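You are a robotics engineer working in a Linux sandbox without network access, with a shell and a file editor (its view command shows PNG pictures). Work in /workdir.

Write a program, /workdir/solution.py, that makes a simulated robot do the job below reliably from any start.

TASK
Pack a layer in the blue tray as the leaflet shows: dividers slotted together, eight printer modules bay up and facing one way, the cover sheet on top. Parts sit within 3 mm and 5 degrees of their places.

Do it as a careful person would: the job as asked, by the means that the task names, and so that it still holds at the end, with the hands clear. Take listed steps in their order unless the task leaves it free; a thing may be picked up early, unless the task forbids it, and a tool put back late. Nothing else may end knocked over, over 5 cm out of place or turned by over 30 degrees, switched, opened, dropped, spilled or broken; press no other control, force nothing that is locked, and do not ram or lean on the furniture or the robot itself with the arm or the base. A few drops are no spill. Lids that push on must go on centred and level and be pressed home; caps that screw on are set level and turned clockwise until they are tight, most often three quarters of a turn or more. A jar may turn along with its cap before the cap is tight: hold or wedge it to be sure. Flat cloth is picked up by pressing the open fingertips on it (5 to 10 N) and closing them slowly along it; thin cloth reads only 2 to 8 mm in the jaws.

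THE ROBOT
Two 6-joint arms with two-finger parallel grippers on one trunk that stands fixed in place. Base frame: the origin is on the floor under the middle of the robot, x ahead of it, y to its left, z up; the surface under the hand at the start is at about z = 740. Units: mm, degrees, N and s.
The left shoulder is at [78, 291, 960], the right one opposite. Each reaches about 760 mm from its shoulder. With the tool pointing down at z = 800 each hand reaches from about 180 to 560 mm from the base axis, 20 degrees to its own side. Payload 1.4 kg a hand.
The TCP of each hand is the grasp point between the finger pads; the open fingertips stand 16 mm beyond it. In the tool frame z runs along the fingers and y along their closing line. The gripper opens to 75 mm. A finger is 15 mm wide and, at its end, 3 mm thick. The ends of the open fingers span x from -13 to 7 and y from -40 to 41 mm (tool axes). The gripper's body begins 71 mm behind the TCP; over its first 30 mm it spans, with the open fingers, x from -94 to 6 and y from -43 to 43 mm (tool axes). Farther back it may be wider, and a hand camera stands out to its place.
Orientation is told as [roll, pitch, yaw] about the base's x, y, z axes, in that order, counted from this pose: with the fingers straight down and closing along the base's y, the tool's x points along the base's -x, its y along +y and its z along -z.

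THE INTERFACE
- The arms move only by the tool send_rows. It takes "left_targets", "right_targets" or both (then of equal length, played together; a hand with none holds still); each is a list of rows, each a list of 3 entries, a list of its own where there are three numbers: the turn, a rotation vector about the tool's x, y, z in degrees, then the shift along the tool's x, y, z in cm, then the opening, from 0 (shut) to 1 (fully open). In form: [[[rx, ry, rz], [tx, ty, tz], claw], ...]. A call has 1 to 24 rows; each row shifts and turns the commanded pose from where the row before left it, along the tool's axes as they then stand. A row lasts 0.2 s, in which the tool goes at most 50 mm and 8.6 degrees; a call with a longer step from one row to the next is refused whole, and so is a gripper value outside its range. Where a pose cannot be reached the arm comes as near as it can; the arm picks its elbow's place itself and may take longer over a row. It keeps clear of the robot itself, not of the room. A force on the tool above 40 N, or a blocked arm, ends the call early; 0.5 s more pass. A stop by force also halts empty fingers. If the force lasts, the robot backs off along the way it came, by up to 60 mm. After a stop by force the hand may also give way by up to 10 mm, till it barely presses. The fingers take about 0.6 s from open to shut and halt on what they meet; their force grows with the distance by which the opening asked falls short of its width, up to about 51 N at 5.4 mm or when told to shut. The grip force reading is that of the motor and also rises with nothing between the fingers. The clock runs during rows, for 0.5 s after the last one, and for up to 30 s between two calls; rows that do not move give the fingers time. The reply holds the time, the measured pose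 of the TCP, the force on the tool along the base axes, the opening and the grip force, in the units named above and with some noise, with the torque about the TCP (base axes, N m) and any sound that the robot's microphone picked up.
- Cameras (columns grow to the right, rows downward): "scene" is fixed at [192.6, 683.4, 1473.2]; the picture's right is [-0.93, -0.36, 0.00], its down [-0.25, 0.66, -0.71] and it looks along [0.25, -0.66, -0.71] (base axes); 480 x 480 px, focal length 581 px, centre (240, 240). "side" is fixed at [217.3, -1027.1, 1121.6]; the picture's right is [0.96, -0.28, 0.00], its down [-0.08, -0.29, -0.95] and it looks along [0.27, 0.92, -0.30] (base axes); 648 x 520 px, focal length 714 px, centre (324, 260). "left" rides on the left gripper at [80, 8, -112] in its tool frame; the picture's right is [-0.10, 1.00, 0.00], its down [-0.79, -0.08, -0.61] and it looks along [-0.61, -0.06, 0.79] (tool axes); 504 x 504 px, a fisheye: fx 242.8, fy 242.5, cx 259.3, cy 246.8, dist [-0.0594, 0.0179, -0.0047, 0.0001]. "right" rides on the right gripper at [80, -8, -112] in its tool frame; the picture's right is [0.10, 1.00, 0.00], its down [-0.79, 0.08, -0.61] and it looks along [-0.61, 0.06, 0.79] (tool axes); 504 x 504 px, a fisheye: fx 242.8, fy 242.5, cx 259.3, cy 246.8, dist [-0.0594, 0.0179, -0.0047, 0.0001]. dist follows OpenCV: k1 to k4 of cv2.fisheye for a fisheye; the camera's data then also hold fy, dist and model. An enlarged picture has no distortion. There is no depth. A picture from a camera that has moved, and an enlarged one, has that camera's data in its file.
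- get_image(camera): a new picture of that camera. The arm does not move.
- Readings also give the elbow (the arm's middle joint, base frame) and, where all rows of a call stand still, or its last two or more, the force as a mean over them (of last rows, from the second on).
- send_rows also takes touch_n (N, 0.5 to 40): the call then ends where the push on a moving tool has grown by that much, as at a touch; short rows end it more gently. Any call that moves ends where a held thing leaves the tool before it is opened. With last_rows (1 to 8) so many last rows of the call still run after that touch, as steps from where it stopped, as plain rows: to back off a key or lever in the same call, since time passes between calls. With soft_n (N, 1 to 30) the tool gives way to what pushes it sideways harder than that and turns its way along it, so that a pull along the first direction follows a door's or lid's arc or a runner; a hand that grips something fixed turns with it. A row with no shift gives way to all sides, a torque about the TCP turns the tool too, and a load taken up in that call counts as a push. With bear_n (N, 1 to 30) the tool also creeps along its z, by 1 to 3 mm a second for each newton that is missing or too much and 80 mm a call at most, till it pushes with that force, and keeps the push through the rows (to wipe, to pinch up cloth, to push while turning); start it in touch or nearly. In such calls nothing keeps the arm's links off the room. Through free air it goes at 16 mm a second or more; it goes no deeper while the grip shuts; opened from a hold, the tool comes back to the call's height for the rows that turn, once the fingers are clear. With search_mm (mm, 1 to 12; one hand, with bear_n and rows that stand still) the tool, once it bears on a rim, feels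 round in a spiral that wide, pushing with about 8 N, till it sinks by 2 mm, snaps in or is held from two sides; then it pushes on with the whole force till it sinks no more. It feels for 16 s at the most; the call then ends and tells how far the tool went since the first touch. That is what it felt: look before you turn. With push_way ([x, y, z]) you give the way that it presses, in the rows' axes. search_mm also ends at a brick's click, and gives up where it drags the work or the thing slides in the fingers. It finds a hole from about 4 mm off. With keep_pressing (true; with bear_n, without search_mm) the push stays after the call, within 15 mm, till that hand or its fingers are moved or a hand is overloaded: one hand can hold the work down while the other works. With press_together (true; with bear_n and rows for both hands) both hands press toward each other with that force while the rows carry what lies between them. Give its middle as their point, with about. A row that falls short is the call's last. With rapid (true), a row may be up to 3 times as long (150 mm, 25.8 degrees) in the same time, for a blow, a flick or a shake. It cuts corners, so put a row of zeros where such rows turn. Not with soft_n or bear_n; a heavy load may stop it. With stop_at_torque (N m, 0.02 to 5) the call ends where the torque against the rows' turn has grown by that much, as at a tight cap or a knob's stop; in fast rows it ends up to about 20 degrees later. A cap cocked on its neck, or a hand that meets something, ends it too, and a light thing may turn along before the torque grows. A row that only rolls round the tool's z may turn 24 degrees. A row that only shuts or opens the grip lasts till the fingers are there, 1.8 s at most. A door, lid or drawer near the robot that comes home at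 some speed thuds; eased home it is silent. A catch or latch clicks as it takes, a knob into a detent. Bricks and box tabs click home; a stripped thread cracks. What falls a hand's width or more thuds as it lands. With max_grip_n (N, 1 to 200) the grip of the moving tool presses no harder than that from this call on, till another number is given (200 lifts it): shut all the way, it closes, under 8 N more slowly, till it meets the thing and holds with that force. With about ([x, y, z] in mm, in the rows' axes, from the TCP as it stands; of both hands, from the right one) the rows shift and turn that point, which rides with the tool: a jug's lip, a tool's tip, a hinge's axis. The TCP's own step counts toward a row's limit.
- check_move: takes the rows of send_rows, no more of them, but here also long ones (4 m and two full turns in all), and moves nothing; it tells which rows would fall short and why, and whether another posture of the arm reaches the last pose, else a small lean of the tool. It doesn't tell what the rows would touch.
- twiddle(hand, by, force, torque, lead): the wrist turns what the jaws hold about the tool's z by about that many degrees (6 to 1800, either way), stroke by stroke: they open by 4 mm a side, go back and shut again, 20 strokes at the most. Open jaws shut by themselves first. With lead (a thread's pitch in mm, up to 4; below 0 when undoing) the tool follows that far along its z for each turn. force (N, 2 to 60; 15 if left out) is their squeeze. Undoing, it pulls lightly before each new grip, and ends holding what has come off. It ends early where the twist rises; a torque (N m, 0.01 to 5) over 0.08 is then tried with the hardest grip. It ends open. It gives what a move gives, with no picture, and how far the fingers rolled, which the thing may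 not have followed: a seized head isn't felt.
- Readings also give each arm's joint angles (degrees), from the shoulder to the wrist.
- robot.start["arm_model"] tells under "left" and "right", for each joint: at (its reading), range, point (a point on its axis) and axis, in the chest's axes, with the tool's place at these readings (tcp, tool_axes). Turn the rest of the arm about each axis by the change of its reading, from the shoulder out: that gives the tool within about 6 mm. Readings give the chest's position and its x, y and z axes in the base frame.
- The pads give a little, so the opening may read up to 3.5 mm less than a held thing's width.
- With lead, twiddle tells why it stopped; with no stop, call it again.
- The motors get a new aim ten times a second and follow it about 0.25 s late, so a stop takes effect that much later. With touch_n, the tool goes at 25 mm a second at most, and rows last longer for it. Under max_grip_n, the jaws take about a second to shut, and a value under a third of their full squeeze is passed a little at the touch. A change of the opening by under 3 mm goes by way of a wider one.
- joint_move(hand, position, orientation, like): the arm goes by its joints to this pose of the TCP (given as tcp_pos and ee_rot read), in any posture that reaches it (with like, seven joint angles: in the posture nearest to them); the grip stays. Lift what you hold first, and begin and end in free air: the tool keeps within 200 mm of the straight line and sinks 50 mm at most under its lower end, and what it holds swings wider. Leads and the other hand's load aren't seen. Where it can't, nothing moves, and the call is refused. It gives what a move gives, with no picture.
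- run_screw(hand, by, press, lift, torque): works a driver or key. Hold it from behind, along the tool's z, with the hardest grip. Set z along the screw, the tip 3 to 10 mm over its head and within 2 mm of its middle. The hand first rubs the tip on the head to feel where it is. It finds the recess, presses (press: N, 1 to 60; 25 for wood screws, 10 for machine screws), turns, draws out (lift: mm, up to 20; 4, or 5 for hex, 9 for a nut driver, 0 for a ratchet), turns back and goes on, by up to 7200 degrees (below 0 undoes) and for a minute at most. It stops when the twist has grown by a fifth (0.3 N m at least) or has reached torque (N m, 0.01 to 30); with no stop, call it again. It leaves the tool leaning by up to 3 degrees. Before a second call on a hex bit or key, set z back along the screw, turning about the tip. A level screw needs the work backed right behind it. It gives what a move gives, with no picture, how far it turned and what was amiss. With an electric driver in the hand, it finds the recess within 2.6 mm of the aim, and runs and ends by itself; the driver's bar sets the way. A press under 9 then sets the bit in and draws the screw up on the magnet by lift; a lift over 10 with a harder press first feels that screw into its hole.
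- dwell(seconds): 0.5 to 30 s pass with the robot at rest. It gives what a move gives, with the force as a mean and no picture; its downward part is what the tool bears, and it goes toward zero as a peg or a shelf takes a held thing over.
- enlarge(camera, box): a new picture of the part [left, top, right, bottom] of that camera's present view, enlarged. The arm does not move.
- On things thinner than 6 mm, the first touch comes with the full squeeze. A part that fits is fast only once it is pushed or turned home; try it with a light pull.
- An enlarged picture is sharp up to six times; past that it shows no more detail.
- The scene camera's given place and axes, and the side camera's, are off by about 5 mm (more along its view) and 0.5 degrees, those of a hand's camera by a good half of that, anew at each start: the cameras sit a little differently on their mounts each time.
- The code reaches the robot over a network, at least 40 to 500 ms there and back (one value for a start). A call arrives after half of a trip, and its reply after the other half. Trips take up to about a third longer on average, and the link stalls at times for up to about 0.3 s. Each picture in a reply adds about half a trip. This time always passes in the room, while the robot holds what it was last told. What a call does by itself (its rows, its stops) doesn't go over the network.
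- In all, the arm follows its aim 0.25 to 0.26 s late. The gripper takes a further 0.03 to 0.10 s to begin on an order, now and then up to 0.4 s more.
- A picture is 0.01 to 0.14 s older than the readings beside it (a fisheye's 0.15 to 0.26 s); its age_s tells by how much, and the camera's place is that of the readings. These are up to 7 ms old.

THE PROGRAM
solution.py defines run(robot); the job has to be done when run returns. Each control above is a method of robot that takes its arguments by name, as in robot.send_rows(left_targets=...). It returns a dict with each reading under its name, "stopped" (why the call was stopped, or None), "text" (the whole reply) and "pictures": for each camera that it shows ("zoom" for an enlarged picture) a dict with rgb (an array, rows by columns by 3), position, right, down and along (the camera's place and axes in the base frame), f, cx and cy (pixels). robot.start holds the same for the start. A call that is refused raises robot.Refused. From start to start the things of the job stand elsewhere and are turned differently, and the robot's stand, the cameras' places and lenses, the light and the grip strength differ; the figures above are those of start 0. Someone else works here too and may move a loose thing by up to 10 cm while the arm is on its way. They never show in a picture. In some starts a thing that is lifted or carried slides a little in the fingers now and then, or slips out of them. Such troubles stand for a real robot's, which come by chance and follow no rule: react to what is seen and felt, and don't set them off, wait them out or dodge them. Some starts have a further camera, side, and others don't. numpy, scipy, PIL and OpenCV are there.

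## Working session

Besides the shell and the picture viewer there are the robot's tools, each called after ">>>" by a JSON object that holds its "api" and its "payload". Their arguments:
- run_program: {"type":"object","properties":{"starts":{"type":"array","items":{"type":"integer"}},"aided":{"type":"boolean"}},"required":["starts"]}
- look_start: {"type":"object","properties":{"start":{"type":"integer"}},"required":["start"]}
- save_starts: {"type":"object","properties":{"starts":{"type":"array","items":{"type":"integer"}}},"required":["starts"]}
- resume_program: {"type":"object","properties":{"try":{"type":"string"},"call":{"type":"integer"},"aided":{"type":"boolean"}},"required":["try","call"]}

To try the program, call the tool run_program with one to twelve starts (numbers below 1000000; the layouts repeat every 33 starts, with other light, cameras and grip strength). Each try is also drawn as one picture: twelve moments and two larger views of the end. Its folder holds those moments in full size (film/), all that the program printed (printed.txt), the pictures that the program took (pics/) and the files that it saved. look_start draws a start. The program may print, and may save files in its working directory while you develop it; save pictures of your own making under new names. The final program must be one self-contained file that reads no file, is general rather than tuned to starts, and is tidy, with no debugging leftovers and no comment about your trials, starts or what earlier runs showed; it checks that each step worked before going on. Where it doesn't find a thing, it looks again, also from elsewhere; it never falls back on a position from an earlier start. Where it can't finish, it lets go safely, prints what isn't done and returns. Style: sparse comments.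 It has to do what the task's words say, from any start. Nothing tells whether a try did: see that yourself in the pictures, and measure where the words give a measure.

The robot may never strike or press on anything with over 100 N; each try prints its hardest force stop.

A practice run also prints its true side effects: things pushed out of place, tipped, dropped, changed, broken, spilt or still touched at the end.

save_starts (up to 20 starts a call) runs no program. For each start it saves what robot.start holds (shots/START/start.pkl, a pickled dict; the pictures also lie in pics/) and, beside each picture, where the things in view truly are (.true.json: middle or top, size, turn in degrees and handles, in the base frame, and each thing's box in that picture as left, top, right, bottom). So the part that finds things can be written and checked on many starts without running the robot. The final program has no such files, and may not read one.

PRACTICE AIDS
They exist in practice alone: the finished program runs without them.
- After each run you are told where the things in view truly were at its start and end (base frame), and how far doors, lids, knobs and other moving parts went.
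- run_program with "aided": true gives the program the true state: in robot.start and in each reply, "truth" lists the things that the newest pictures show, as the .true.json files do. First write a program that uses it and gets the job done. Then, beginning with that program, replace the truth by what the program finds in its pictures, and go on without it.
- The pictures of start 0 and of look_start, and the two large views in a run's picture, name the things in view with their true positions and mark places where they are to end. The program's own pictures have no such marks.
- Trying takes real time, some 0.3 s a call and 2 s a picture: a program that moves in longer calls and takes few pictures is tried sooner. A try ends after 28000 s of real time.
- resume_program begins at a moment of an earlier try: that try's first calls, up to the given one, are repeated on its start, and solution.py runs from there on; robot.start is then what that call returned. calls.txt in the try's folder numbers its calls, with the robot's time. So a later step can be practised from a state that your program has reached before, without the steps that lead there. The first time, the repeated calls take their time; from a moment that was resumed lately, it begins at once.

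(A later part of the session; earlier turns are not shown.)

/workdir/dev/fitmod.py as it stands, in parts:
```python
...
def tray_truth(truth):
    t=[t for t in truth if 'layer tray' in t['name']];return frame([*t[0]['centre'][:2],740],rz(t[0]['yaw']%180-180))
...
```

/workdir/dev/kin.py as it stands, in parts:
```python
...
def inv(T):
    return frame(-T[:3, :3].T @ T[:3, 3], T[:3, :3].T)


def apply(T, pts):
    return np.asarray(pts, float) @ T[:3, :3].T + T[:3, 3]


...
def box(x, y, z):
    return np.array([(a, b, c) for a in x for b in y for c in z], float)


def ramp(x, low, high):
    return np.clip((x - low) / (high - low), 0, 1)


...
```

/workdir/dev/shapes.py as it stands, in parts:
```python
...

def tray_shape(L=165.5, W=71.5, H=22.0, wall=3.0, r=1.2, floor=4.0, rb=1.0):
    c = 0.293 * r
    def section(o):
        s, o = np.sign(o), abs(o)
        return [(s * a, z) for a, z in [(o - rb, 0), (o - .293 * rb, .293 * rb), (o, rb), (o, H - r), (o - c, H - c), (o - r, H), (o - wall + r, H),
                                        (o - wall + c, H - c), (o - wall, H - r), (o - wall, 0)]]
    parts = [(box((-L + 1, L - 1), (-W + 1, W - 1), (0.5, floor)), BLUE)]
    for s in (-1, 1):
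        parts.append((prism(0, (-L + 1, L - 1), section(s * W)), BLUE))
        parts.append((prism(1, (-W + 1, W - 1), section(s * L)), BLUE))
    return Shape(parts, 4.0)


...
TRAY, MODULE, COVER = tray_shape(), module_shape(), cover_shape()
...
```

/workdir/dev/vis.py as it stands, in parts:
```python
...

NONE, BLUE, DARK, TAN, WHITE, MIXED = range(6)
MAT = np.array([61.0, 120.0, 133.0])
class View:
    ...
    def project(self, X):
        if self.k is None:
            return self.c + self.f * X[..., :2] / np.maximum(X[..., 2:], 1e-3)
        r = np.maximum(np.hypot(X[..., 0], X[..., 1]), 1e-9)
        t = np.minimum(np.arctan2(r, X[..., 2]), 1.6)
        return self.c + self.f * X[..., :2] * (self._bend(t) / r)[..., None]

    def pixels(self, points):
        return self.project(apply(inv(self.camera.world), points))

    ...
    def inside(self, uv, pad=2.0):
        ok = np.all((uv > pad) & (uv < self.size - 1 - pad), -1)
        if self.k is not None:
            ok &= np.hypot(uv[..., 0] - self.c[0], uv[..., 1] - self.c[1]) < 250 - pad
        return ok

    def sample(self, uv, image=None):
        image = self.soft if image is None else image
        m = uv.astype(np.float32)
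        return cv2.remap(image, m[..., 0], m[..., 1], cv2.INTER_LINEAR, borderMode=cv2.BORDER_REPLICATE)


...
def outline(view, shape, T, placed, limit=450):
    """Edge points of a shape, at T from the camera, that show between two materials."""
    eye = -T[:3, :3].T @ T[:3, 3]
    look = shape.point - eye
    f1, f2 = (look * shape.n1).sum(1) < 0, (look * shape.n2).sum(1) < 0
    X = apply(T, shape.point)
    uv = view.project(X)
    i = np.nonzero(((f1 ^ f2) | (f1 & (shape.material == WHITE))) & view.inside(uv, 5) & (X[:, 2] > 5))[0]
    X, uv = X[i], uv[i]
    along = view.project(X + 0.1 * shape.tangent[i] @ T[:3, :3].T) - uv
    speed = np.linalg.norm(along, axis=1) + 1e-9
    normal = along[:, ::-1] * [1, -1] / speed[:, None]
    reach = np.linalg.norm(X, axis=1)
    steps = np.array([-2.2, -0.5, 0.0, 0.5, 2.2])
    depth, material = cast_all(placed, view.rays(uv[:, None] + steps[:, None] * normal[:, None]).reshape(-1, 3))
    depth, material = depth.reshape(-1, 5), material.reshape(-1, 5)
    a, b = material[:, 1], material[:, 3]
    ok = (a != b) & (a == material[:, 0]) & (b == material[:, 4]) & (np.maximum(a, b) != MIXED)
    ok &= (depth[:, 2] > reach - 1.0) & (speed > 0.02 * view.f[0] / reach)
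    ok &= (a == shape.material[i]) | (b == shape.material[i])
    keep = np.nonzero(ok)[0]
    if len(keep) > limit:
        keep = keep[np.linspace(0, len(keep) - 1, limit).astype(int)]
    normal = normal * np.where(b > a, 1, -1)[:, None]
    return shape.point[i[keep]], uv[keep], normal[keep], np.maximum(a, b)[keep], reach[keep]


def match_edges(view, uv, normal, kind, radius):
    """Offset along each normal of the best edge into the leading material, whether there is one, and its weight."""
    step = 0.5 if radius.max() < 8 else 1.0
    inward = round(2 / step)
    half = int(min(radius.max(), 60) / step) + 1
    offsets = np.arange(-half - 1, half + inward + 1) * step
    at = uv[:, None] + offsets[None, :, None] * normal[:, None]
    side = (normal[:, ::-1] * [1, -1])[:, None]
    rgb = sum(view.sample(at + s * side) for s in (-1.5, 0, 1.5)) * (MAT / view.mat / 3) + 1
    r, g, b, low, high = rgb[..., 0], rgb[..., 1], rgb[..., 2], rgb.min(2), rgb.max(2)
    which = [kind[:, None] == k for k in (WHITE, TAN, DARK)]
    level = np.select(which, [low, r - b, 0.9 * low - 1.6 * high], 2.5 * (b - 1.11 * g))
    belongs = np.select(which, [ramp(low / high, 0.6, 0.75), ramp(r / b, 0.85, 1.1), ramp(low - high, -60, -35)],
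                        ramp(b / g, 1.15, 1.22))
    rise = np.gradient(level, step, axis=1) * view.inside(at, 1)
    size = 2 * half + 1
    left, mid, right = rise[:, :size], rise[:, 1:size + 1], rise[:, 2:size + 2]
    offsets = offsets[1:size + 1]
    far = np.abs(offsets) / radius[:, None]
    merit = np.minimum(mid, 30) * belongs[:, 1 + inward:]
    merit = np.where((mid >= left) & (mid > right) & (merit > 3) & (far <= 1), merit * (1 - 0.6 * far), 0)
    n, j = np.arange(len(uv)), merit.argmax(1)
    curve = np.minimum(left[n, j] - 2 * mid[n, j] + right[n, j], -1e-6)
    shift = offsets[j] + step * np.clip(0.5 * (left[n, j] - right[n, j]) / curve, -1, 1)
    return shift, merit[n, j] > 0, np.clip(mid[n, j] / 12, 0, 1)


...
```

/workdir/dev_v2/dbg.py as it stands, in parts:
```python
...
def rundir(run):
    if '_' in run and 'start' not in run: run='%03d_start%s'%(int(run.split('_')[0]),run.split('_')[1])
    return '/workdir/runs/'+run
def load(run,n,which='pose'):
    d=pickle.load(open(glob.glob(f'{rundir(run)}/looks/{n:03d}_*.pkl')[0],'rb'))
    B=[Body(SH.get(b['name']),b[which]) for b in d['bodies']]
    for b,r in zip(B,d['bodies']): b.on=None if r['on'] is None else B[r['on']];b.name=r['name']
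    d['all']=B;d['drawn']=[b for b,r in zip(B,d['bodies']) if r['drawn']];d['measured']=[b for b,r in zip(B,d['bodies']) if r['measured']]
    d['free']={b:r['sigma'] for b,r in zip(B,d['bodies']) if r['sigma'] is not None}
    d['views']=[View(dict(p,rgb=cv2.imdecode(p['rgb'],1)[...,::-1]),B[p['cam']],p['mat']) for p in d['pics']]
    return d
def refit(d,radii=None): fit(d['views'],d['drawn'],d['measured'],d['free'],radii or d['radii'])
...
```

View /workdir/m.png

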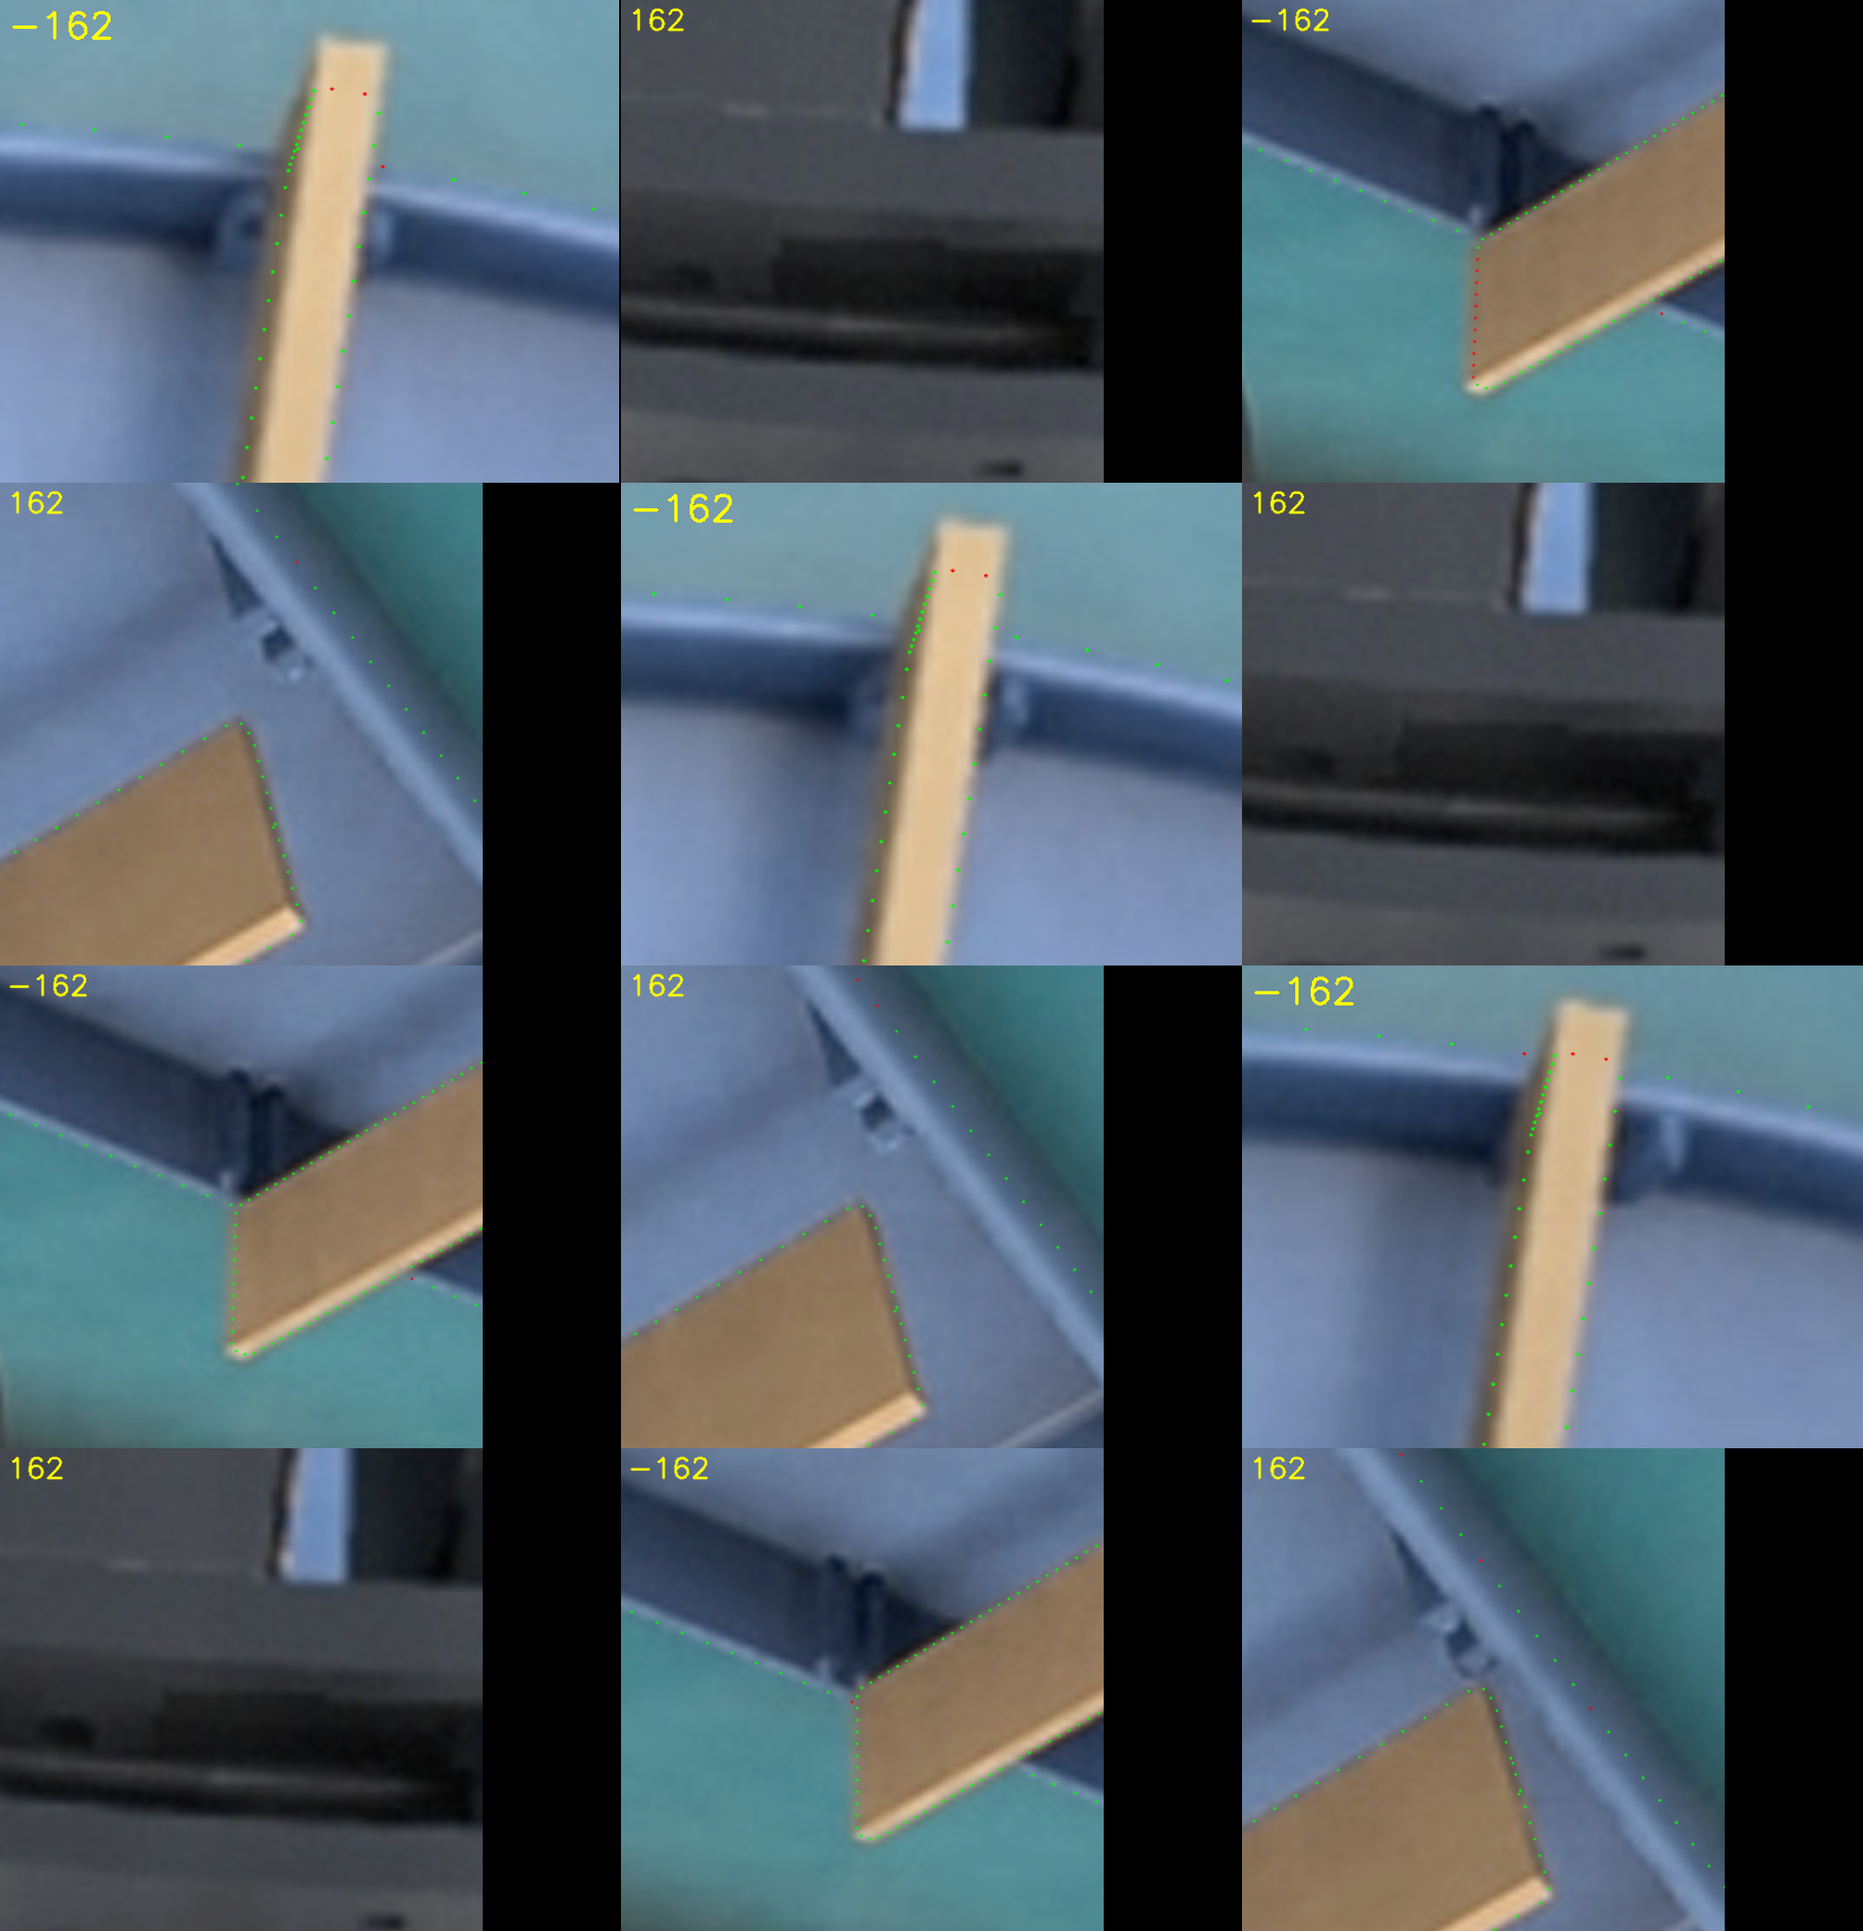

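```bash
cd /workdir; cat > dev/t.py <<'E'
import sys;sys.path.insert(0,'/workdir/dev')
from dbg import *
from shapes import *
d=load('19_120',141);tray=[x for x in d['measured'] if x.name=='TRAY'][0];s=[x for x in d['measured'] if x.name=='LONG'][0]
v=d['views'][0];print({k:x for k,x in v.pic.items() if k not in('rgb',)})
for y in (-30,25):
    uv=v.pixels(apply(tray.world,[165.2,y,21.6]));print(uv)
    for dy in np.arange(-6,7): 
        c=v.sample(np.array([[uv+[0,dy]]]),v.rgb)[0,0];print(dy,c.round(),round(c[2]-1.11*c[1]))
uv=v.pixels(apply(s.world,[-162,0,11]));print(uv)
for dy in np.arange(-10,3): 
    c=v.sample(np.array([[uv+[0,dy]]]),v.rgb)[0,0];print(dy,c.round(),round(c[0]-c[2]))
# CA estimate
def ca(v):
    H,W=v.rgb.shape[:2];g=np.stack(np.meshgrid(np.arange(W),np.arange(H)),-1).astype(np.float32);c=np.array([W/2-.5,H/2-.5],np.float32)
    ok=v.inside(g,8);out=[]
    G=cv2.Laplacian(cv2.GaussianBlur(v.rgb[...,1],(0,0),1.2),-1)
    for ch in (0,2):
        L=cv2.Laplacian(cv2.GaussianBlur(v.rgb[...,ch],(0,0),1.2),-1);ks=np.arange(-.006,.0061,.0005)
        sc=[]
        for k in ks:
            m=(c+(g-c)*(1+k)).astype(np.float32);w=cv2.remap(L,m[...,0],m[...,1],cv2.INTER_CUBIC)[ok];sc.append((w*G[ok]).sum()/np.sqrt((w*w).sum()))
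        out.append(ks[int(np.argmax(sc))])
    return np.array(out)*250
for run in ('19_120','19_99','19_101','19_107','19_112','19_102'):
    print(run,[ca(load(run,n)['views'][0]) for n in (2,5,10,12)])
E
python dev/t.py
```

```text
{'position': array([ 416.8, -214.5,  887.4]), 'right': array([-1.  , -0.04, -0.01]), 'down': array([-0.04,  0.68,  0.73]), 'along': array([-0.02,  0.73, -0.68]), 'f': 242.8, 'cx': 259.3, 'cy': 246.8, 'fy': 242.5, 'dist': array([-0.06,  0.02, -0.  ,  0.  ]), 'model': 'fisheye', 'age_s': 0.246, 'cam': 20, 'mat': array([ 56.97, 120.68, 139.29], dtype=float32)}
[346.41  29.1 ]
-6 [ 75. 122. 137.] 1
-5 [ 76. 121. 136.] 2
-4 [ 75. 119. 134.] 2
-3 [ 74. 117. 131.] 2
-2 [ 75. 115. 130.] 2
-1 [ 73. 111. 132.] 9
0 [ 78. 115. 146.] 18
1 [ 97. 132. 173.] 26
2 [115. 148. 195.] 30
3 [111. 143. 193.] 34
4 [ 78. 107. 154.] 35
5 [ 53.  78. 122.] 35
6 [ 43.  66. 105.] 32
[237.25  11.34]
-6 [ 91. 130. 145.] 1
-5 [ 91. 129. 144.] 1
-4 [ 91. 128. 142.] 1
-3 [ 90. 127. 141.] 0
-2 [ 88. 124. 140.] 2
-1 [ 87. 122. 144.] 9
0 [ 91. 126. 159.] 19
1 [103. 137. 181.] 29
2 [113. 146. 195.] 32
3 [104. 134. 183.] 34
4 [ 71.  98. 143.] 34
5 [ 46.  70. 108.] 31
6 [37. 59. 93.] 28
[291.02   9.68]
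-10 [ 96. 139. 155.] -59
-9 [ 96. 139. 155.] -59
-8 [ 97. 136. 150.] -54
-7 [103. 134. 141.] -38
-6 [128. 141. 136.] -7
-5 [177. 168. 145.] 32
-4 [206. 179. 140.] 66
-3 [212. 179. 131.] 81
-2 [213. 178. 129.] 84
-1 [215. 179. 131.] 84
0 [219. 183. 135.] 84
1 [219. 182. 135.] 85
2 [220. 182. 134.] 86
19_120 [array([0., 0.]), array([0., 0.]), array([0., 0.]), array([0., 0.])]
19_99 [array([0., 0.]), array([0., 0.]), array([0., 0.]), array([0., 0.])]
19_101 [array([0., 0.]), array([0., 0.]), array([0., 0.]), array([0., 0.])]
19_107 [array([0., 0.]), array([0., 0.]), array([0., 0.]), array([0., 0.])]
19_112 [array([0., 0.]), array([0., 0.]), array([0., 0.]), array([0., 0.])]
19_102 [array([0., 0.]), array([0., 0.]), array([0., 0.]), array([0., 0.])]
```

```bash
cd /workdir; cat > dev/t.py <<'E'
import sys;sys.path.insert(0,'/workdir/dev')
from dbg import *
from shapes import *
d=load('19_120',141);tray=[x for x in d['measured'] if x.name=='TRAY'][0];s=[x for x in d['measured'] if x.name=='LONG'][0]
v=d['views'][1];print(v.f,v.mat)
for p,q in (([-165.2,-30,.3],[-166.2,-30,.3]),([-165.2,30,.3],[-166.2,30,.3]),([0,-71.2,.3],[0,-72.2,.3]),([165.2,30,21.6],[166.2,30,21.6])):
    uv=v.pixels(apply(tray.world,p));n=v.pixels(apply(tray.world,q))-uv;print(p,uv,np.linalg.norm(n));n/=np.linalg.norm(n);t=n[::-1]*[1,-1]
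    for k in np.arange(-5,7):
        c=v.sample(np.array([[uv+k*n+j*t for j in range(-3,4)]]),v.rgb)[0].mean(0)*MAT/v.mat;print(k,c.round(),round(c[2]-1.11*c[1]),round(c[2]/c[1],2))
E
python dev/t.py
```

```text
[571.4 571.4] [ 48.98  95.57 104.55]
[-165.2, -30, 0.3] [395.53 137.15] 1.9513763912601754
-5 [133. 171. 225.] 35 1.32
-4 [129. 166. 220.] 35 1.32
-3 [113. 148. 200.] 36 1.35
-2 [ 93. 124. 173.] 35 1.39
-1 [ 79. 106. 150.] 32 1.41
0 [ 72.  95. 135.] 29 1.41
1 [ 65.  87. 121.] 24 1.39
2 [ 59.  82. 111.] 20 1.36
3 [ 53.  76. 102.] 17 1.33
4 [48. 70. 92.] 14 1.31
5 [45. 67. 85.] 11 1.28
6 [39. 64. 79.] 8 1.24
[-165.2, 30, 0.3] [438.84 195.03] 1.7530713888511589
-5 [118. 151. 203.] 36 1.35
-4 [120. 155. 207.] 35 1.33
-3 [109. 143. 192.] 33 1.34
-2 [ 91. 123. 167.] 31 1.37
-1 [ 77. 105. 145.] 29 1.39
0 [ 70.  95. 131.] 25 1.37
1 [ 66.  90. 122.] 22 1.36
2 [ 61.  85. 112.] 18 1.33
3 [ 55.  79. 102.] 14 1.29
4 [50. 74. 94.] 11 1.26
5 [44. 71. 87.] 9 1.24
6 [38. 70. 83.] 6 1.19
[0, -71.2, 0.3] [154.45 251.84] 1.2539320699034675
-5 [38. 61. 87.] 19 1.42
-4 [33. 56. 79.] 17 1.41
-3 [30. 51. 72.] 15 1.41
-2 [25. 47. 67.] 14 1.41
-1 [24. 49. 67.] 12 1.36
0 [28. 59. 74.] 8 1.25
1 [31. 68. 80.] 4 1.18
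2 [32. 77. 87.] 2 1.14
3 [39. 88. 98.] 0 1.12
4 [ 44.  97. 107.] -1 1.1
5 [ 47. 103. 113.] -1 1.1
6 [ 47. 106. 116.] -1 1.1
[165.2, 30, 21.6] [120.2  406.19] 0.7244595578248418
-5 [141. 124. 113.] -25 0.91
-4 [145. 130. 121.] -23 0.93
-3 [154. 145. 135.] -26 0.93
-2 [157. 156. 145.] -28 0.93
-1 [157. 160. 148.] -30 0.92
0 [153. 161. 147.] -32 0.91
1 [152. 162. 146.] -34 0.9
2 [150. 163. 147.] -34 0.9
3 [153. 165. 148.] -35 0.9
4 [153. 166. 149.] -36 0.9
5 [152. 166. 149.] -35 0.9
6 [150. 164. 150.] -32 0.91
```

```bash
cd /workdir; ls runs; sed -n 1,30p dev/fitmod.py; cat mont.py; for r in runs/01[5-9]*; do echo $r $(ls $r/looks 2>/dev/null | grep -cE 'steer|dip|over|align') $(ls $r/looks 2>/dev/null | grep -c cover); done
```

```text
003_start0
004_start0
005_start0
006_start0
006_start1
006_start2
006_start5
007_start0
008_start0
008_start1
008_start5
009_start0
009_start1
009_start5
010_start0
010_start5
011_start0
011_start1
011_start12
011_start2
011_start5
011_start8
012_start0
012_start8
013_start3
014_start0
014_start2
014_start5
014_start8
015_start8
016_start8
017_start8
018_start2
018_start21
018_start5
018_start8
019_start101
019_start102
019_start107
019_start112
019_start120
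019_start99
mock_start0
mock_start13
mock_start2
mock_start5
import sys;sys.path.insert(0,'/workdir/dev')
from dbg import *
from shapes import prism,circle
S0,O0=1.026,np.array([0.48,-1.2,-0.65])
TH={}
def parts(th):
    def p(n,v,ax):
        if n not in th: th[n]=(v-(O0[ax] if ax>0 else 0))*S0
        return th[n]
    def q(n,y,z): return (p(n+'y',y,1),p(n+'z',z,2))
    def X(n,v): return p(n,v,0)
    def Y(n,v): return p(n,v,1)
    def Z(n,v): return p(n,v,2)
    zb,zt,zm=Z('zb',-16),Z('zt',14.4),Z('zm',11.4)
    A,B,C,D,E=(Y('Ay',7.8),zb),(Y('By',-15.2),zb),q('C',-24.1,-11.3),q('D',-29.8,-.8),q('E',-30,9.5)
    F,G,H,I,J,K=(Y('Fy',-25.3),zt),(Y('Gy',-13.2),zt),(Y('Hy',-10.8),zm),(Y('Iy',5.2),zm),(Y('Jy',7.8),zt),(Y('Ky',21.6),zt)
    L,M,N=q('L',24.7,11.3),q('M',24.9,-5.3),q('N',10.1,-8.1)
    xi,xo=X('xi',30),X('xo',32)
    plate=([A,B,C,D,E,H,(N[0],zm),N],[N,M,L,K,J,I],[E,F,G,H])
    out=[(prism(0,(xi*s,xo*s),pl),DARK) for pl in plate for s in(-1,1)]
    bay=[q('b0',-28.7,11.5),q('b1',-28.9,0),q('b2',-27,-5.5),q('b3',-23.5,-10.3),q('b4',-19.3,-13.2),q('b5',-14.5,-15),q('b6',7,-15.2),q('b7',9,-7),q('b8',9,10.5)]
    xb,y0,y1,z1,z0=X('xbar',27.2),Y('bar0',19),Y('bar1',23.6),Z('bartop',13.7),Z('barlow',8.6)
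    out+=[(prism(0,(-xi-1,xi+1),bay),DARK),(box((-xi-1,xi+1),(8,Y('hy',22.6)),(Z('hz',-7.6),10.5)),DARK),
          (box((-xb,xb),(y0,y1-1),(10,z1-.2)),DARK),(box((-xb,xb),(y0,y1),(z1-.2,z1)),WHITE),(box((-xb,xb),(y1-1,y1),(z0,z1)),WHITE),
          (box((-7.5,3),(22,27.5),(-2.5,7)),MIXED),(box((-20.5,-14),(22,30),(0,7)),MIXED),(box((13,24),(22,27),(-.5,6)),MIXED),
          (box((xo,X('lx',35)),(Y('ly0',11.7),Y('ly1',20.2)),(Z('lz0',9),Z('lz1',14))),WHITE),
          (prism(0,(-37.5,-32),circle(12.7,9.9,3.5,6)),MIXED),(prism(0,(-37.5,-32),circle(19.9,2.1,4.8,6)),MIXED),
          (box((-36,-32),(-12.5,-4.7),(-2.6,7.9)),MIXED),(box((32,36),(-16.2,8.4),(-8.4,5.4)),MIXED),(box((-35,-20),(14,24),(-9,-4)),MIXED),
          (box((-X('Bx',35),-xi),(Y('By0',-3.2),Y('By1',3.8)),(Z('Bz0',-2),Z('Bz1',8.8))),DARK)]
    for s in(-1,1):
import sys,cv2,numpy as np
def mont(out,files,cols=3,h=None):
    ims=[cv2.imread(f) if isinstance(f,str) else f for f in files]
    if h: ims=[cv2.resize(i,(int(i.shape[1]*h/i.shape[0]),h),interpolation=cv2.INTER_AREA if h<i.shape[0] else cv2.INTER_CUBIC) for i in ims]
    H=max(i.shape[0] for i in ims);W=max(i.shape[1] for i in ims)
    ims=[np.pad(i,((0,H-i.shape[0]),(0,W-i.shape[1]),(0,0))) for i in ims]
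    while len(ims)%cols: ims.append(ims[0]*0)
    cv2.imwrite(out,np.vstack([np.hstack(ims[i:i+cols]) for i in range(0,len(ims),cols)]))
if __name__=='__main__':
    mont(sys.argv[1],sys.argv[4:],int(sys.argv[2]),int(sys.argv[3]))
runs/015_start8 0 0
runs/016_start8 0 0
runs/017_start8 0 0
runs/018_start2 32 0
runs/018_start21 34 0
runs/018_start5 29 0
runs/018_start8 133 0
runs/019_start101 29 3
runs/019_start102 46 5
runs/019_start107 25 6
runs/019_start112 28 6
runs/019_start120 213 5
runs/019_start99 29 5
```

```bash
cd /workdir; cp -r dev dev_v3; grep -n "def tray_truth" -A6 dev/fitmod.py; python - <<'E'
import re
s=open('dev/vis.py').read()
s=s.replace("NONE, BLUE, DARK, TAN, WHITE, MIXED = range(6)","NONE, BLUE, DARK, TAN, WHITE, MIXED, LIT = range(7)\nOPT = dict(crease=0, foot=0)")
s=s.replace("""    i = np.nonzero(((f1 ^ f2) | (f1 & (shape.material == WHITE))) & view.inside(uv, 5) & (X[:, 2] > 5))[0]
    X, uv = X[i], uv[i]
""","""    both = shape.n1 + shape.n2
    facing = -(look * both)[:, :2].sum(1) / np.linalg.norm(look, axis=1) / (np.linalg.norm(both[:, :2], axis=1) + 1e-9)
    rim = (shape.material == BLUE) & (np.abs(both[:, 2] - 1.31) < 0.1) & (facing > 0.12) & f1 & f2
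    outer = (both * shape.point)[:, :2].sum(1) > 0
    rim &= {0: False, 1: outer, 2: True}[OPT['crease']]
    foot = (shape.material == BLUE) & (shape.point[:, 2] < 2) & (facing < OPT['foot'])
    i = np.nonzero(((f1 ^ f2) | (f1 & (shape.material == WHITE)) | rim) & ~foot & view.inside(uv, 5) & (X[:, 2] > 5))[0]
    X, uv, rim = X[i], uv[i], rim[i]
""")
s=s.replace("""    ok = (a != b) & (a == material[:, 0]) & (b == material[:, 4]) & (np.maximum(a, b) != MIXED)
""","""    ok = ((a != b) ^ rim) & (a == material[:, 0]) & (b == material[:, 4]) & (np.maximum(a, b) != MIXED)
""")
s=s.replace("""    normal = normal * np.where(b > a, 1, -1)[:, None]
    return shape.point[i[keep]], uv[keep], normal[keep], np.maximum(a, b)[keep], reach[keep]""","""    upward = ((view.project(X + T[:3, 2]) - uv) * normal).sum(1) > 0
    normal = normal * np.where(np.where(rim, upward, b > a), 1, -1)[:, None]
    return shape.point[i[keep]], uv[keep], normal[keep], np.where(rim, LIT, np.maximum(a, b))[keep], reach[keep]""")
s=s.replace("""    which = [kind[:, None] == k for k in (WHITE, TAN, DARK)]
    level = np.select(which, [low, r - b, 0.9 * low - 1.6 * high], 2.5 * (b - 1.11 * g))
    belongs = np.select(which, [ramp(low / high, 0.6, 0.75), ramp(r / b, 0.85, 1.1), ramp(low - high, -60, -35)],""","""    which = [kind[:, None] == k for k in (WHITE, TAN, DARK, LIT)]
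    level = np.select(which, [low, r - b, 0.9 * low - 1.6 * high, g], 2.5 * (b - 1.11 * g))
    belongs = np.select(which[:3], [ramp(low / high, 0.6, 0.75), ramp(r / b, 0.85, 1.1), ramp(low - high, -60, -35)],""")
open('dev/vis.py','w').write(s)
E
cat > dev/stripfit.py <<'E'
import sys;sys.path.insert(0,'/workdir/dev')
from dbg import *
from shapes import *
import vis,os
from fitmod import tray_truth
def looks(run,tags,most):
    fs=[f for f in sorted(os.listdir(rundir(run)+'/looks')) if f.split('_')[1][:-4] in tags];fs.sort(key=lambda f:int(f.split('_')[0]))
    return [int(fs[i].split('_')[0]) for i in np.unique(np.linspace(0,len(fs)-1,most).astype(int))]
if __name__=='__main__':
  vis.OPT.update(eval(sys.argv[1]));A=[]
  for run in ('19_120','19_99','19_101','19_107','19_112','19_102','18_2','18_21','18_5','18_8'):
    E={'LONG':[],'SHORT':[]}
    for n in looks(run,('steer','dip','align'),14):
        d=load(run,n)
        if not d['truth']: continue
        tray=[x for x in d['measured'] if x.name=='TRAY'][0];s=[x for x in d['free'] if x.name in E][0]
        for _ in range(2): refit(d,(5,3,1.8,1.2))
        T=tray_truth(d['truth']);p=(inv(tray.world)@s.world)[:3,3]
        e=min((p-apply(inv(T),t['centre']) for t in d['truth'] if 'divider' in t['name']),key=np.linalg.norm)
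        E[s.name].append(np.r_[e,tray.shares[:2],s.shares[0]])
    print(run,*[f'{k} {len(v)} {np.mean(v,0)}' for k,v in E.items() if v]);A+=[np.mean(v,0)[:3] for v in E.values() if len(v)>1]
  print('mean',np.mean(A,0),'sd',np.std(A,0))
E
(python dev/stripfit.py "dict()" > /tmp/a0 &  python dev/stripfit.py "dict(crease=1,foot=0.5)" > /tmp/a1; wait); cat /tmp/a0 /tmp/a1
```

```text
46:def tray_truth(truth):
47-    t=[t for t in truth if 'layer tray' in t['name']];return frame([*t[0]['centre'][:2],740],rz(t[0]['yaw']%180-180))
48-if __name__=='__main__':
49-    idx=pickle.load(open('dev/idx.pkl','rb'));data=[];rng=np.random.default_rng(0)
50-    def rescale(h,m):
51-        eye=h['views'][0].camera.world[:3,3];W=m.world@frame(O0);W[:3,3]=eye+S0*(W[:3,3]-eye);m.pose=m.pose@inv(m.world)@W
52-    for i,j in pickle.load(open('dev/pairs.pkl','rb')):
19_120 LONG 12 [-3.44 -1.13  1.38  0.72  0.99  0.92] SHORT 2 [ 0.08 -0.72  0.01  0.9   0.88  0.94]
19_99 LONG 5 [-0.3  -1.09  0.45  0.96  0.98  0.92] SHORT 9 [-0.15 -0.84  0.37  0.8   0.9   0.95]
19_101 LONG 3 [ 0.09 -0.31  0.19  0.92  0.99  0.94] SHORT 11 [ 0.29  0.28 -0.08  0.62  0.88  0.91]
19_107 LONG 6 [0.1  0.19 0.09 0.82 0.98 0.91] SHORT 8 [-0.03 -0.73  0.1   0.73  0.91  0.93]
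19_112 LONG 4 [-0.59 -0.15 -0.01  0.84  0.99  0.85] SHORT 10 [-0.29 -0.27  0.13  0.82  0.92  0.93]
19_102 LONG 8 [-0.13 -0.57 -0.36  0.86  0.98  0.92] SHORT 6 [-0.45 -0.48  0.32  0.82  0.89  0.94]
18_2 LONG 9 [-0.37 -1.1   0.92  0.96  0.99  0.94] SHORT 5 [-0.58 -0.68  1.06  0.91  0.98  0.93]
18_21 LONG 14 [35.74 -0.82 -0.29  0.55  0.99  0.13]
18_5 LONG 5 [-1.21 -0.6  -0.48  0.83  0.98  0.71] SHORT 9 [-1.14 -0.49  0.14  0.88  0.87  0.92]
18_8 LONG 3 [-8.07 -2.93  0.81  0.32  0.96  0.89] SHORT 11 [-0.28  0.45  0.09  0.73  0.88  0.79]
mean [ 1.01 -0.63  0.25] sd [8.4  0.7  0.48]
19_120 LONG 12 [-0.48 -0.68  1.46  0.94  0.94  0.97] SHORT 2 [ 0.33 -0.28 -0.2   0.92  0.9   0.93]
19_99 LONG 5 [-0.37 -0.98  1.07  0.93  0.92  0.94] SHORT 9 [ 0.1  -0.36  0.04  0.86  0.88  0.95]
19_101 LONG 3 [ 0.27 -0.07  0.8   0.87  0.89  0.88] SHORT 11 [ 0.3   0.81 -0.28  0.83  0.9   0.91]
19_107 LONG 6 [0.07 0.36 0.78 0.89 0.86 0.88] SHORT 8 [ 0.29 -0.41 -0.16  0.76  0.88  0.94]
19_112 LONG 4 [-0.24  0.06  0.76  0.87  0.93  0.87] SHORT 10 [ 0.06  0.33 -0.26  0.79  0.87  0.93]
19_102 LONG 8 [ 0.29  0.27 -0.23  0.86  0.96  0.9 ] SHORT 6 [-0.37 -0.02 -0.04  0.77  0.75  0.93]
18_2 LONG 9 [-0.15 -0.91  1.27  0.96  0.94  0.93] SHORT 5 [-0.19 -0.06  0.93  0.73  0.97  0.9 ]
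18_21 LONG 14 [34.75 -0.78 -0.75  0.41  0.98  0.12]
18_5 LONG 5 [-0.75 -0.52  0.55  0.73  0.92  0.71] SHORT 9 [-0.8   0.55  0.01  0.82  0.87  0.91]
18_8 LONG 3 [-2.4  -2.66  0.68  0.54  0.9   0.9 ] SHORT 11 [0.03 0.35 0.21 0.71 0.86 0.78]
mean [ 1.62 -0.26  0.35] sd [7.83 0.75 0.6 ]
```

```bash
cd /workdir; sed -i "s/,'18_2','18_21','18_5','18_8')/,'18_2','18_5')/" dev/stripfit.py; cat > dev/t.py <<'E'
import sys;sys.path.insert(0,'/workdir/dev')
from stripfit import *
vis.OPT.update(crease=2,foot=0);R=[]
for ri,run in enumerate(('19_120','19_99','19_101','19_107','19_112','19_102','18_2','18_5')):
    for n in looks(run,('tray',),12)+looks(run,('steer',),5):
        d=load(run,n);tray=[x for x in d['measured'] if x.name=='TRAY'][0]
        if d['tag']=='tray': d['free']={tray:np.array([20,20,15,4,4,5.])}
        refit(d,(3,1.8,1.2))
        if tray.score<.5: continue
        for v in d['views']:
            C=inv(v.camera.world);placed=[(b.shape,C@b.world) for b in d['drawn']];T=C@tray.world
            p,uv,nn,k,reach=outline(v,TRAY,T,placed,900)
            if not len(p): continue
            sh,ok,w=match_edges(v,uv,nn,k,np.maximum(3*v.f[0]/reach,2))
            eye=inv(T)[:3,3];look=p-eye;isend=np.abs(p[:,0])>161.5;isend&=np.abs(p[:,1])<68
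            hn=np.where(isend[:,None],np.c_[np.sign(p[:,0]),0*p[:,0],0*p[:,0]],np.c_[0*p[:,0],np.sign(p[:,1]),0*p[:,0]])
            fac=-(look*hn).sum(1)/reach;outer=np.where(isend,np.abs(p[:,0])>164,np.abs(p[:,1])>70)
            typ=np.where(k==LIT,np.where(outer,1,2),np.where(p[:,2]<2,3,0));ok&=(k==LIT)|(k==BLUE)
            R.append(np.c_[typ,fac,sh*reach/v.f[0],sh,w,0*w+ri][ok])
R=np.vstack(R)
for t,name in enumerate(('top','outer crease','inner crease','foot')):
    print(name)
    for a,b in ((-1,-.6),(-.6,-.4),(-.4,-.25),(-.25,0),(0,.25),(.25,.4),(.4,.55),(.55,.7),(.7,1)):
        r=R[(R[:,0]==t)&(R[:,1]>=a)&(R[:,1]<b)]
        if len(r)>30: print('  ',a,b,len(r),'mm',np.percentile(r[:,2],[10,50,90]),'px',np.percentile(r[:,3],[10,50,90]),'w',r[:,4].mean().round(2))
    print('   by run',np.array([np.median(R[(R[:,0]==t)&(R[:,5]==i),2]) for i in range(8)]))
E
(python dev/t.py > /tmp/a0 & python dev/stripfit.py "dict(crease=2,foot=0.5)" > /tmp/a1; wait); cat /tmp/a0 /tmp/a1
```

```text
top
   -1 -0.6 10992 mm [-0.61  0.04  0.64] px [-0.42  0.03  0.45] w 1.0
   -0.6 -0.4 4640 mm [-0.46 -0.02  0.67] px [-0.46 -0.02  0.44] w 1.0
   -0.4 -0.25 2299 mm [-0.64 -0.15  0.32] px [-0.52 -0.15  0.28] w 1.0
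   -0.25 0 2264 mm [-0.71 -0.14  0.43] px [-0.51 -0.12  0.31] w 1.0
   0 0.25 354 mm [-0.62  0.29  1.  ] px [-0.43  0.25  0.93] w 0.99
   0.25 0.4 355 mm [-0.25  0.58  1.27] px [-0.2   0.55  1.44] w 1.0
   0.4 0.55 176 mm [-0.58  0.55  1.56] px [-0.33  0.41  1.29] w 0.99
   0.55 0.7 230 mm [-0.32  0.45  1.59] px [-0.17  0.31  1.36] w 0.98
   0.7 1 106 mm [-0.19  0.75  1.8 ] px [-0.11  0.53  1.31] w 0.97
   by run [-0.03  0.03  0.03 -0.01  0.01 -0.01 -0.04 -0.05]
outer crease
   0 0.25 2401 mm [-1.2  -0.65 -0.1 ] px [-1.64 -0.67 -0.1 ] w 0.93
   0.25 0.4 3590 mm [-1.33 -0.52 -0.07] px [-1.46 -0.59 -0.09] w 0.97
   0.4 0.55 3006 mm [-1.21 -0.39 -0.04] px [-1.18 -0.42 -0.05] w 0.97
   0.55 0.7 1891 mm [-1.65 -0.33 -0.03] px [-1.16 -0.34 -0.05] w 0.98
   0.7 1 1301 mm [-1.63 -0.52 -0.1 ] px [-1.21 -0.41 -0.07] w 0.99
   by run [-0.24 -0.57 -0.37 -0.49 -0.74 -0.57 -0.22 -0.75]
inner crease
   -1 -0.6 311 mm [-0.48 -0.16  0.09] px [-0.65 -0.23  0.16] w 0.97
   -0.6 -0.4 1341 mm [-0.36 -0.12  0.04] px [-0.54 -0.18  0.06] w 0.97
   -0.4 -0.25 803 mm [-0.41 -0.17  0.04] px [-0.52 -0.23  0.05] w 0.99
   -0.25 0 319 mm [-0.47 -0.1   0.04] px [-0.54 -0.16  0.07] w 0.99
   by run [-0.15 -0.17 -0.09 -0.09 -0.19 -0.1  -0.13 -0.19]
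foot
   -1 -0.6 52 mm [-0.79  0.06  0.73] px [-0.76  0.06  1.05] w 0.72
   0 0.25 3985 mm [-0.26  0.4   1.36] px [-0.26  0.41  1.34] w 0.88
   0.25 0.4 3793 mm [0.   0.54 1.35] px [0.   0.59 1.35] w 0.83
   0.4 0.55 2968 mm [0.15 0.66 1.25] px [0.15 0.68 1.36] w 0.81
   0.55 0.7 1886 mm [0.17 0.65 1.34] px [0.15 0.6  1.34] w 0.86
   0.7 1 770 mm [0.02 0.78 1.81] px [0.02 0.56 1.26] w 0.95
   by run [0.47 0.47 0.68 0.62 0.52 0.66 0.54 0.62]
19_120 LONG 12 [-0.45 -0.58  1.37  0.95  0.95  0.97] SHORT 2 [ 0.29 -0.28 -0.14  0.91  0.91  0.93]
19_99 LONG 5 [-0.32 -0.95  1.05  0.94  0.94  0.94] SHORT 9 [ 0.   -0.52  0.27  0.86  0.83  0.95]
19_101 LONG 3 [ 0.28 -0.08  0.79  0.88  0.92  0.88] SHORT 11 [ 0.29  0.72 -0.21  0.85  0.86  0.91]
19_107 LONG 6 [0.09 0.37 0.76 0.92 0.89 0.9 ] SHORT 8 [ 0.2  -0.52 -0.07  0.78  0.79  0.93]
19_112 LONG 4 [-0.24  0.05  0.78  0.91  0.95  0.88] SHORT 10 [-0.05  0.11 -0.02  0.81  0.79  0.93]
19_102 LONG 8 [ 0.25  0.22 -0.13  0.87  0.97  0.9 ] SHORT 6 [-0.51 -0.13  0.02  0.79  0.7   0.93]
18_2 LONG 9 [-0.14 -0.89  1.26  0.96  0.96  0.93] SHORT 5 [-0.24 -0.08  0.97  0.73  0.97  0.9 ]
18_5 LONG 5 [-0.7  -0.47  0.52  0.71  0.94  0.71] SHORT 9 [-0.82  0.55  0.03  0.83  0.87  0.92]
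mean [-0.13 -0.15  0.45] sd [0.35 0.47 0.53]
```

```bash
cd /workdir; python - <<'E'
s=open('dev/vis.py').read()
s=s.replace("(np.abs(both[:, 2] - 1.31) < 0.1)","(np.abs(both[:, 2] - 0.38) < 0.1)")
open('dev/vis.py','w').write(s)
s=open('dev/shapes.py').read()
s=s.replace("r=1.2, floor=4.0, rb=1.0","r=1.2, floor=4.0, rb=2.8").replace("box((-L + 1, L - 1), (-W + 1, W - 1), (0.5, floor))","box((-L + 3, L - 3), (-W + 3, W - 3), (0.5, floor))")
open('dev/shapes.py','w').write(s)
E
(python dev/t.py > /tmp/a0 & python dev/stripfit.py "dict(crease=1,foot=0.3)" > /tmp/a1; wait); cat /tmp/a0 /tmp/a1
```

```text
top
   -1 -0.6 11197 mm [-0.5   0.07  0.62] px [-0.32  0.05  0.52] w 1.0
   -0.6 -0.4 4658 mm [-0.4   0.16  0.62] px [-0.3   0.15  0.62] w 1.0
   -0.4 -0.25 2308 mm [-0.57  0.04  0.46] px [-0.41  0.04  0.46] w 1.0
   -0.25 0 2438 mm [-0.67 -0.07  0.5 ] px [-0.48 -0.06  0.39] w 1.0
   0 0.25 3845 mm [-0.47  0.12  0.99] px [-0.5   0.11  0.88] w 0.91
   0.25 0.4 1999 mm [-0.46  0.09  1.26] px [-0.63  0.09  1.16] w 0.93
   0.4 0.55 166 mm [-0.01  0.74  1.72] px [-0.    0.55  1.39] w 0.97
   0.55 0.7 181 mm [-0.1   0.57  1.58] px [-0.06  0.43  1.17] w 0.97
   0.7 1 106 mm [-0.26  0.49  1.6 ] px [-0.18  0.39  1.17] w 0.98
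   by run [0.07 0.08 0.07 0.12 0.08 0.11 0.1  0.07]
outer crease
   0 0.25 2481 mm [-0.64 -0.11  0.13] px [-0.52 -0.13  0.18] w 0.94
   0.25 0.4 3646 mm [-0.39 -0.03  0.22] px [-0.35 -0.03  0.33] w 0.97
   0.4 0.55 3059 mm [-0.33  0.04  0.29] px [-0.28  0.05  0.34] w 0.97
   0.55 0.7 1934 mm [-0.51  0.06  0.3 ] px [-0.35  0.07  0.33] w 0.98
   0.7 1 1299 mm [-0.54 -0.01  0.32] px [-0.37 -0.01  0.26] w 0.99
   by run [ 0.05  0.01  0.   -0.02 -0.04 -0.06  0.04 -0.07]
inner crease
   -1 -0.6 1990 mm [0.03 0.33 0.76] px [0.04 0.39 0.94] w 0.99
   -0.6 -0.4 1794 mm [0.03 0.26 0.71] px [0.04 0.38 1.07] w 0.97
   -0.4 -0.25 1525 mm [-0.12  0.15  0.64] px [-0.1   0.18  0.75] w 0.99
   -0.25 0 1100 mm [-0.35 -0.03  0.28] px [-0.3  -0.03  0.38] w 0.99
   by run [0.16 0.28 0.32 0.26 0.16 0.29 0.21 0.06]
foot
   -1 -0.6 42 mm [-1.46 -0.28  1.15] px [-2.1  -0.3   0.78] w 0.68
   0 0.25 518 mm [-0.59  0.07  1.32] px [-0.81  0.06  0.9 ] w 0.76
   0.25 0.4 2240 mm [-1.12 -0.13  0.8 ] px [-1.71 -0.14  0.68] w 0.77
   0.4 0.55 3113 mm [-0.82 -0.23  0.53] px [-1.24 -0.23  0.4 ] w 0.82
   0.55 0.7 1971 mm [-1.   -0.19  0.74] px [-1.77 -0.15  0.48] w 0.85
   0.7 1 875 mm [-0.73  0.06  1.06] px [-0.57  0.04  0.72] w 0.95
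   by run [-0.24 -0.19 -0.19 -0.05 -0.06  0.06 -0.4  -0.02]
19_120 LONG 12 [-1.55 -1.05  1.16  0.7   0.97  0.9 ] SHORT 2 [ 0.08 -0.46 -0.47  0.79  0.91  0.94]
19_99 LONG 5 [-0.61 -1.04  0.55  0.72  0.94  0.95] SHORT 9 [-0.01 -0.52 -0.    0.65  0.92  0.95]
19_101 LONG 3 [-0.11 -0.28  0.4   0.6   0.95  0.9 ] SHORT 11 [ 0.22  0.51 -0.18  0.7   0.93  0.91]
19_107 LONG 6 [-0.17  0.35  0.32  0.81  0.96  0.92] SHORT 8 [ 0.02 -0.51 -0.06  0.69  0.94  0.93]
19_112 LONG 4 [-0.58 -0.11  0.32  0.85  0.98  0.88] SHORT 10 [-0.13  0.17 -0.3   0.69  0.91  0.93]
19_102 LONG 8 [-0.12 -0.16 -0.39  0.73  0.94  0.93] SHORT 6 [-0.27 -0.08 -0.12  0.59  0.88  0.94]
18_2 LONG 9 [-0.5  -1.06  0.88  0.57  0.9   0.94] SHORT 5 [-0.42 -0.49  0.79  0.68  0.9   0.92]
18_5 LONG 5 [-1.18 -0.34 -0.27  0.65  0.97  0.66] SHORT 9 [-1.13  0.07 -0.17  0.74  0.91  0.94]
mean [-0.4  -0.31  0.16] sd [0.49 0.46 0.48]
```

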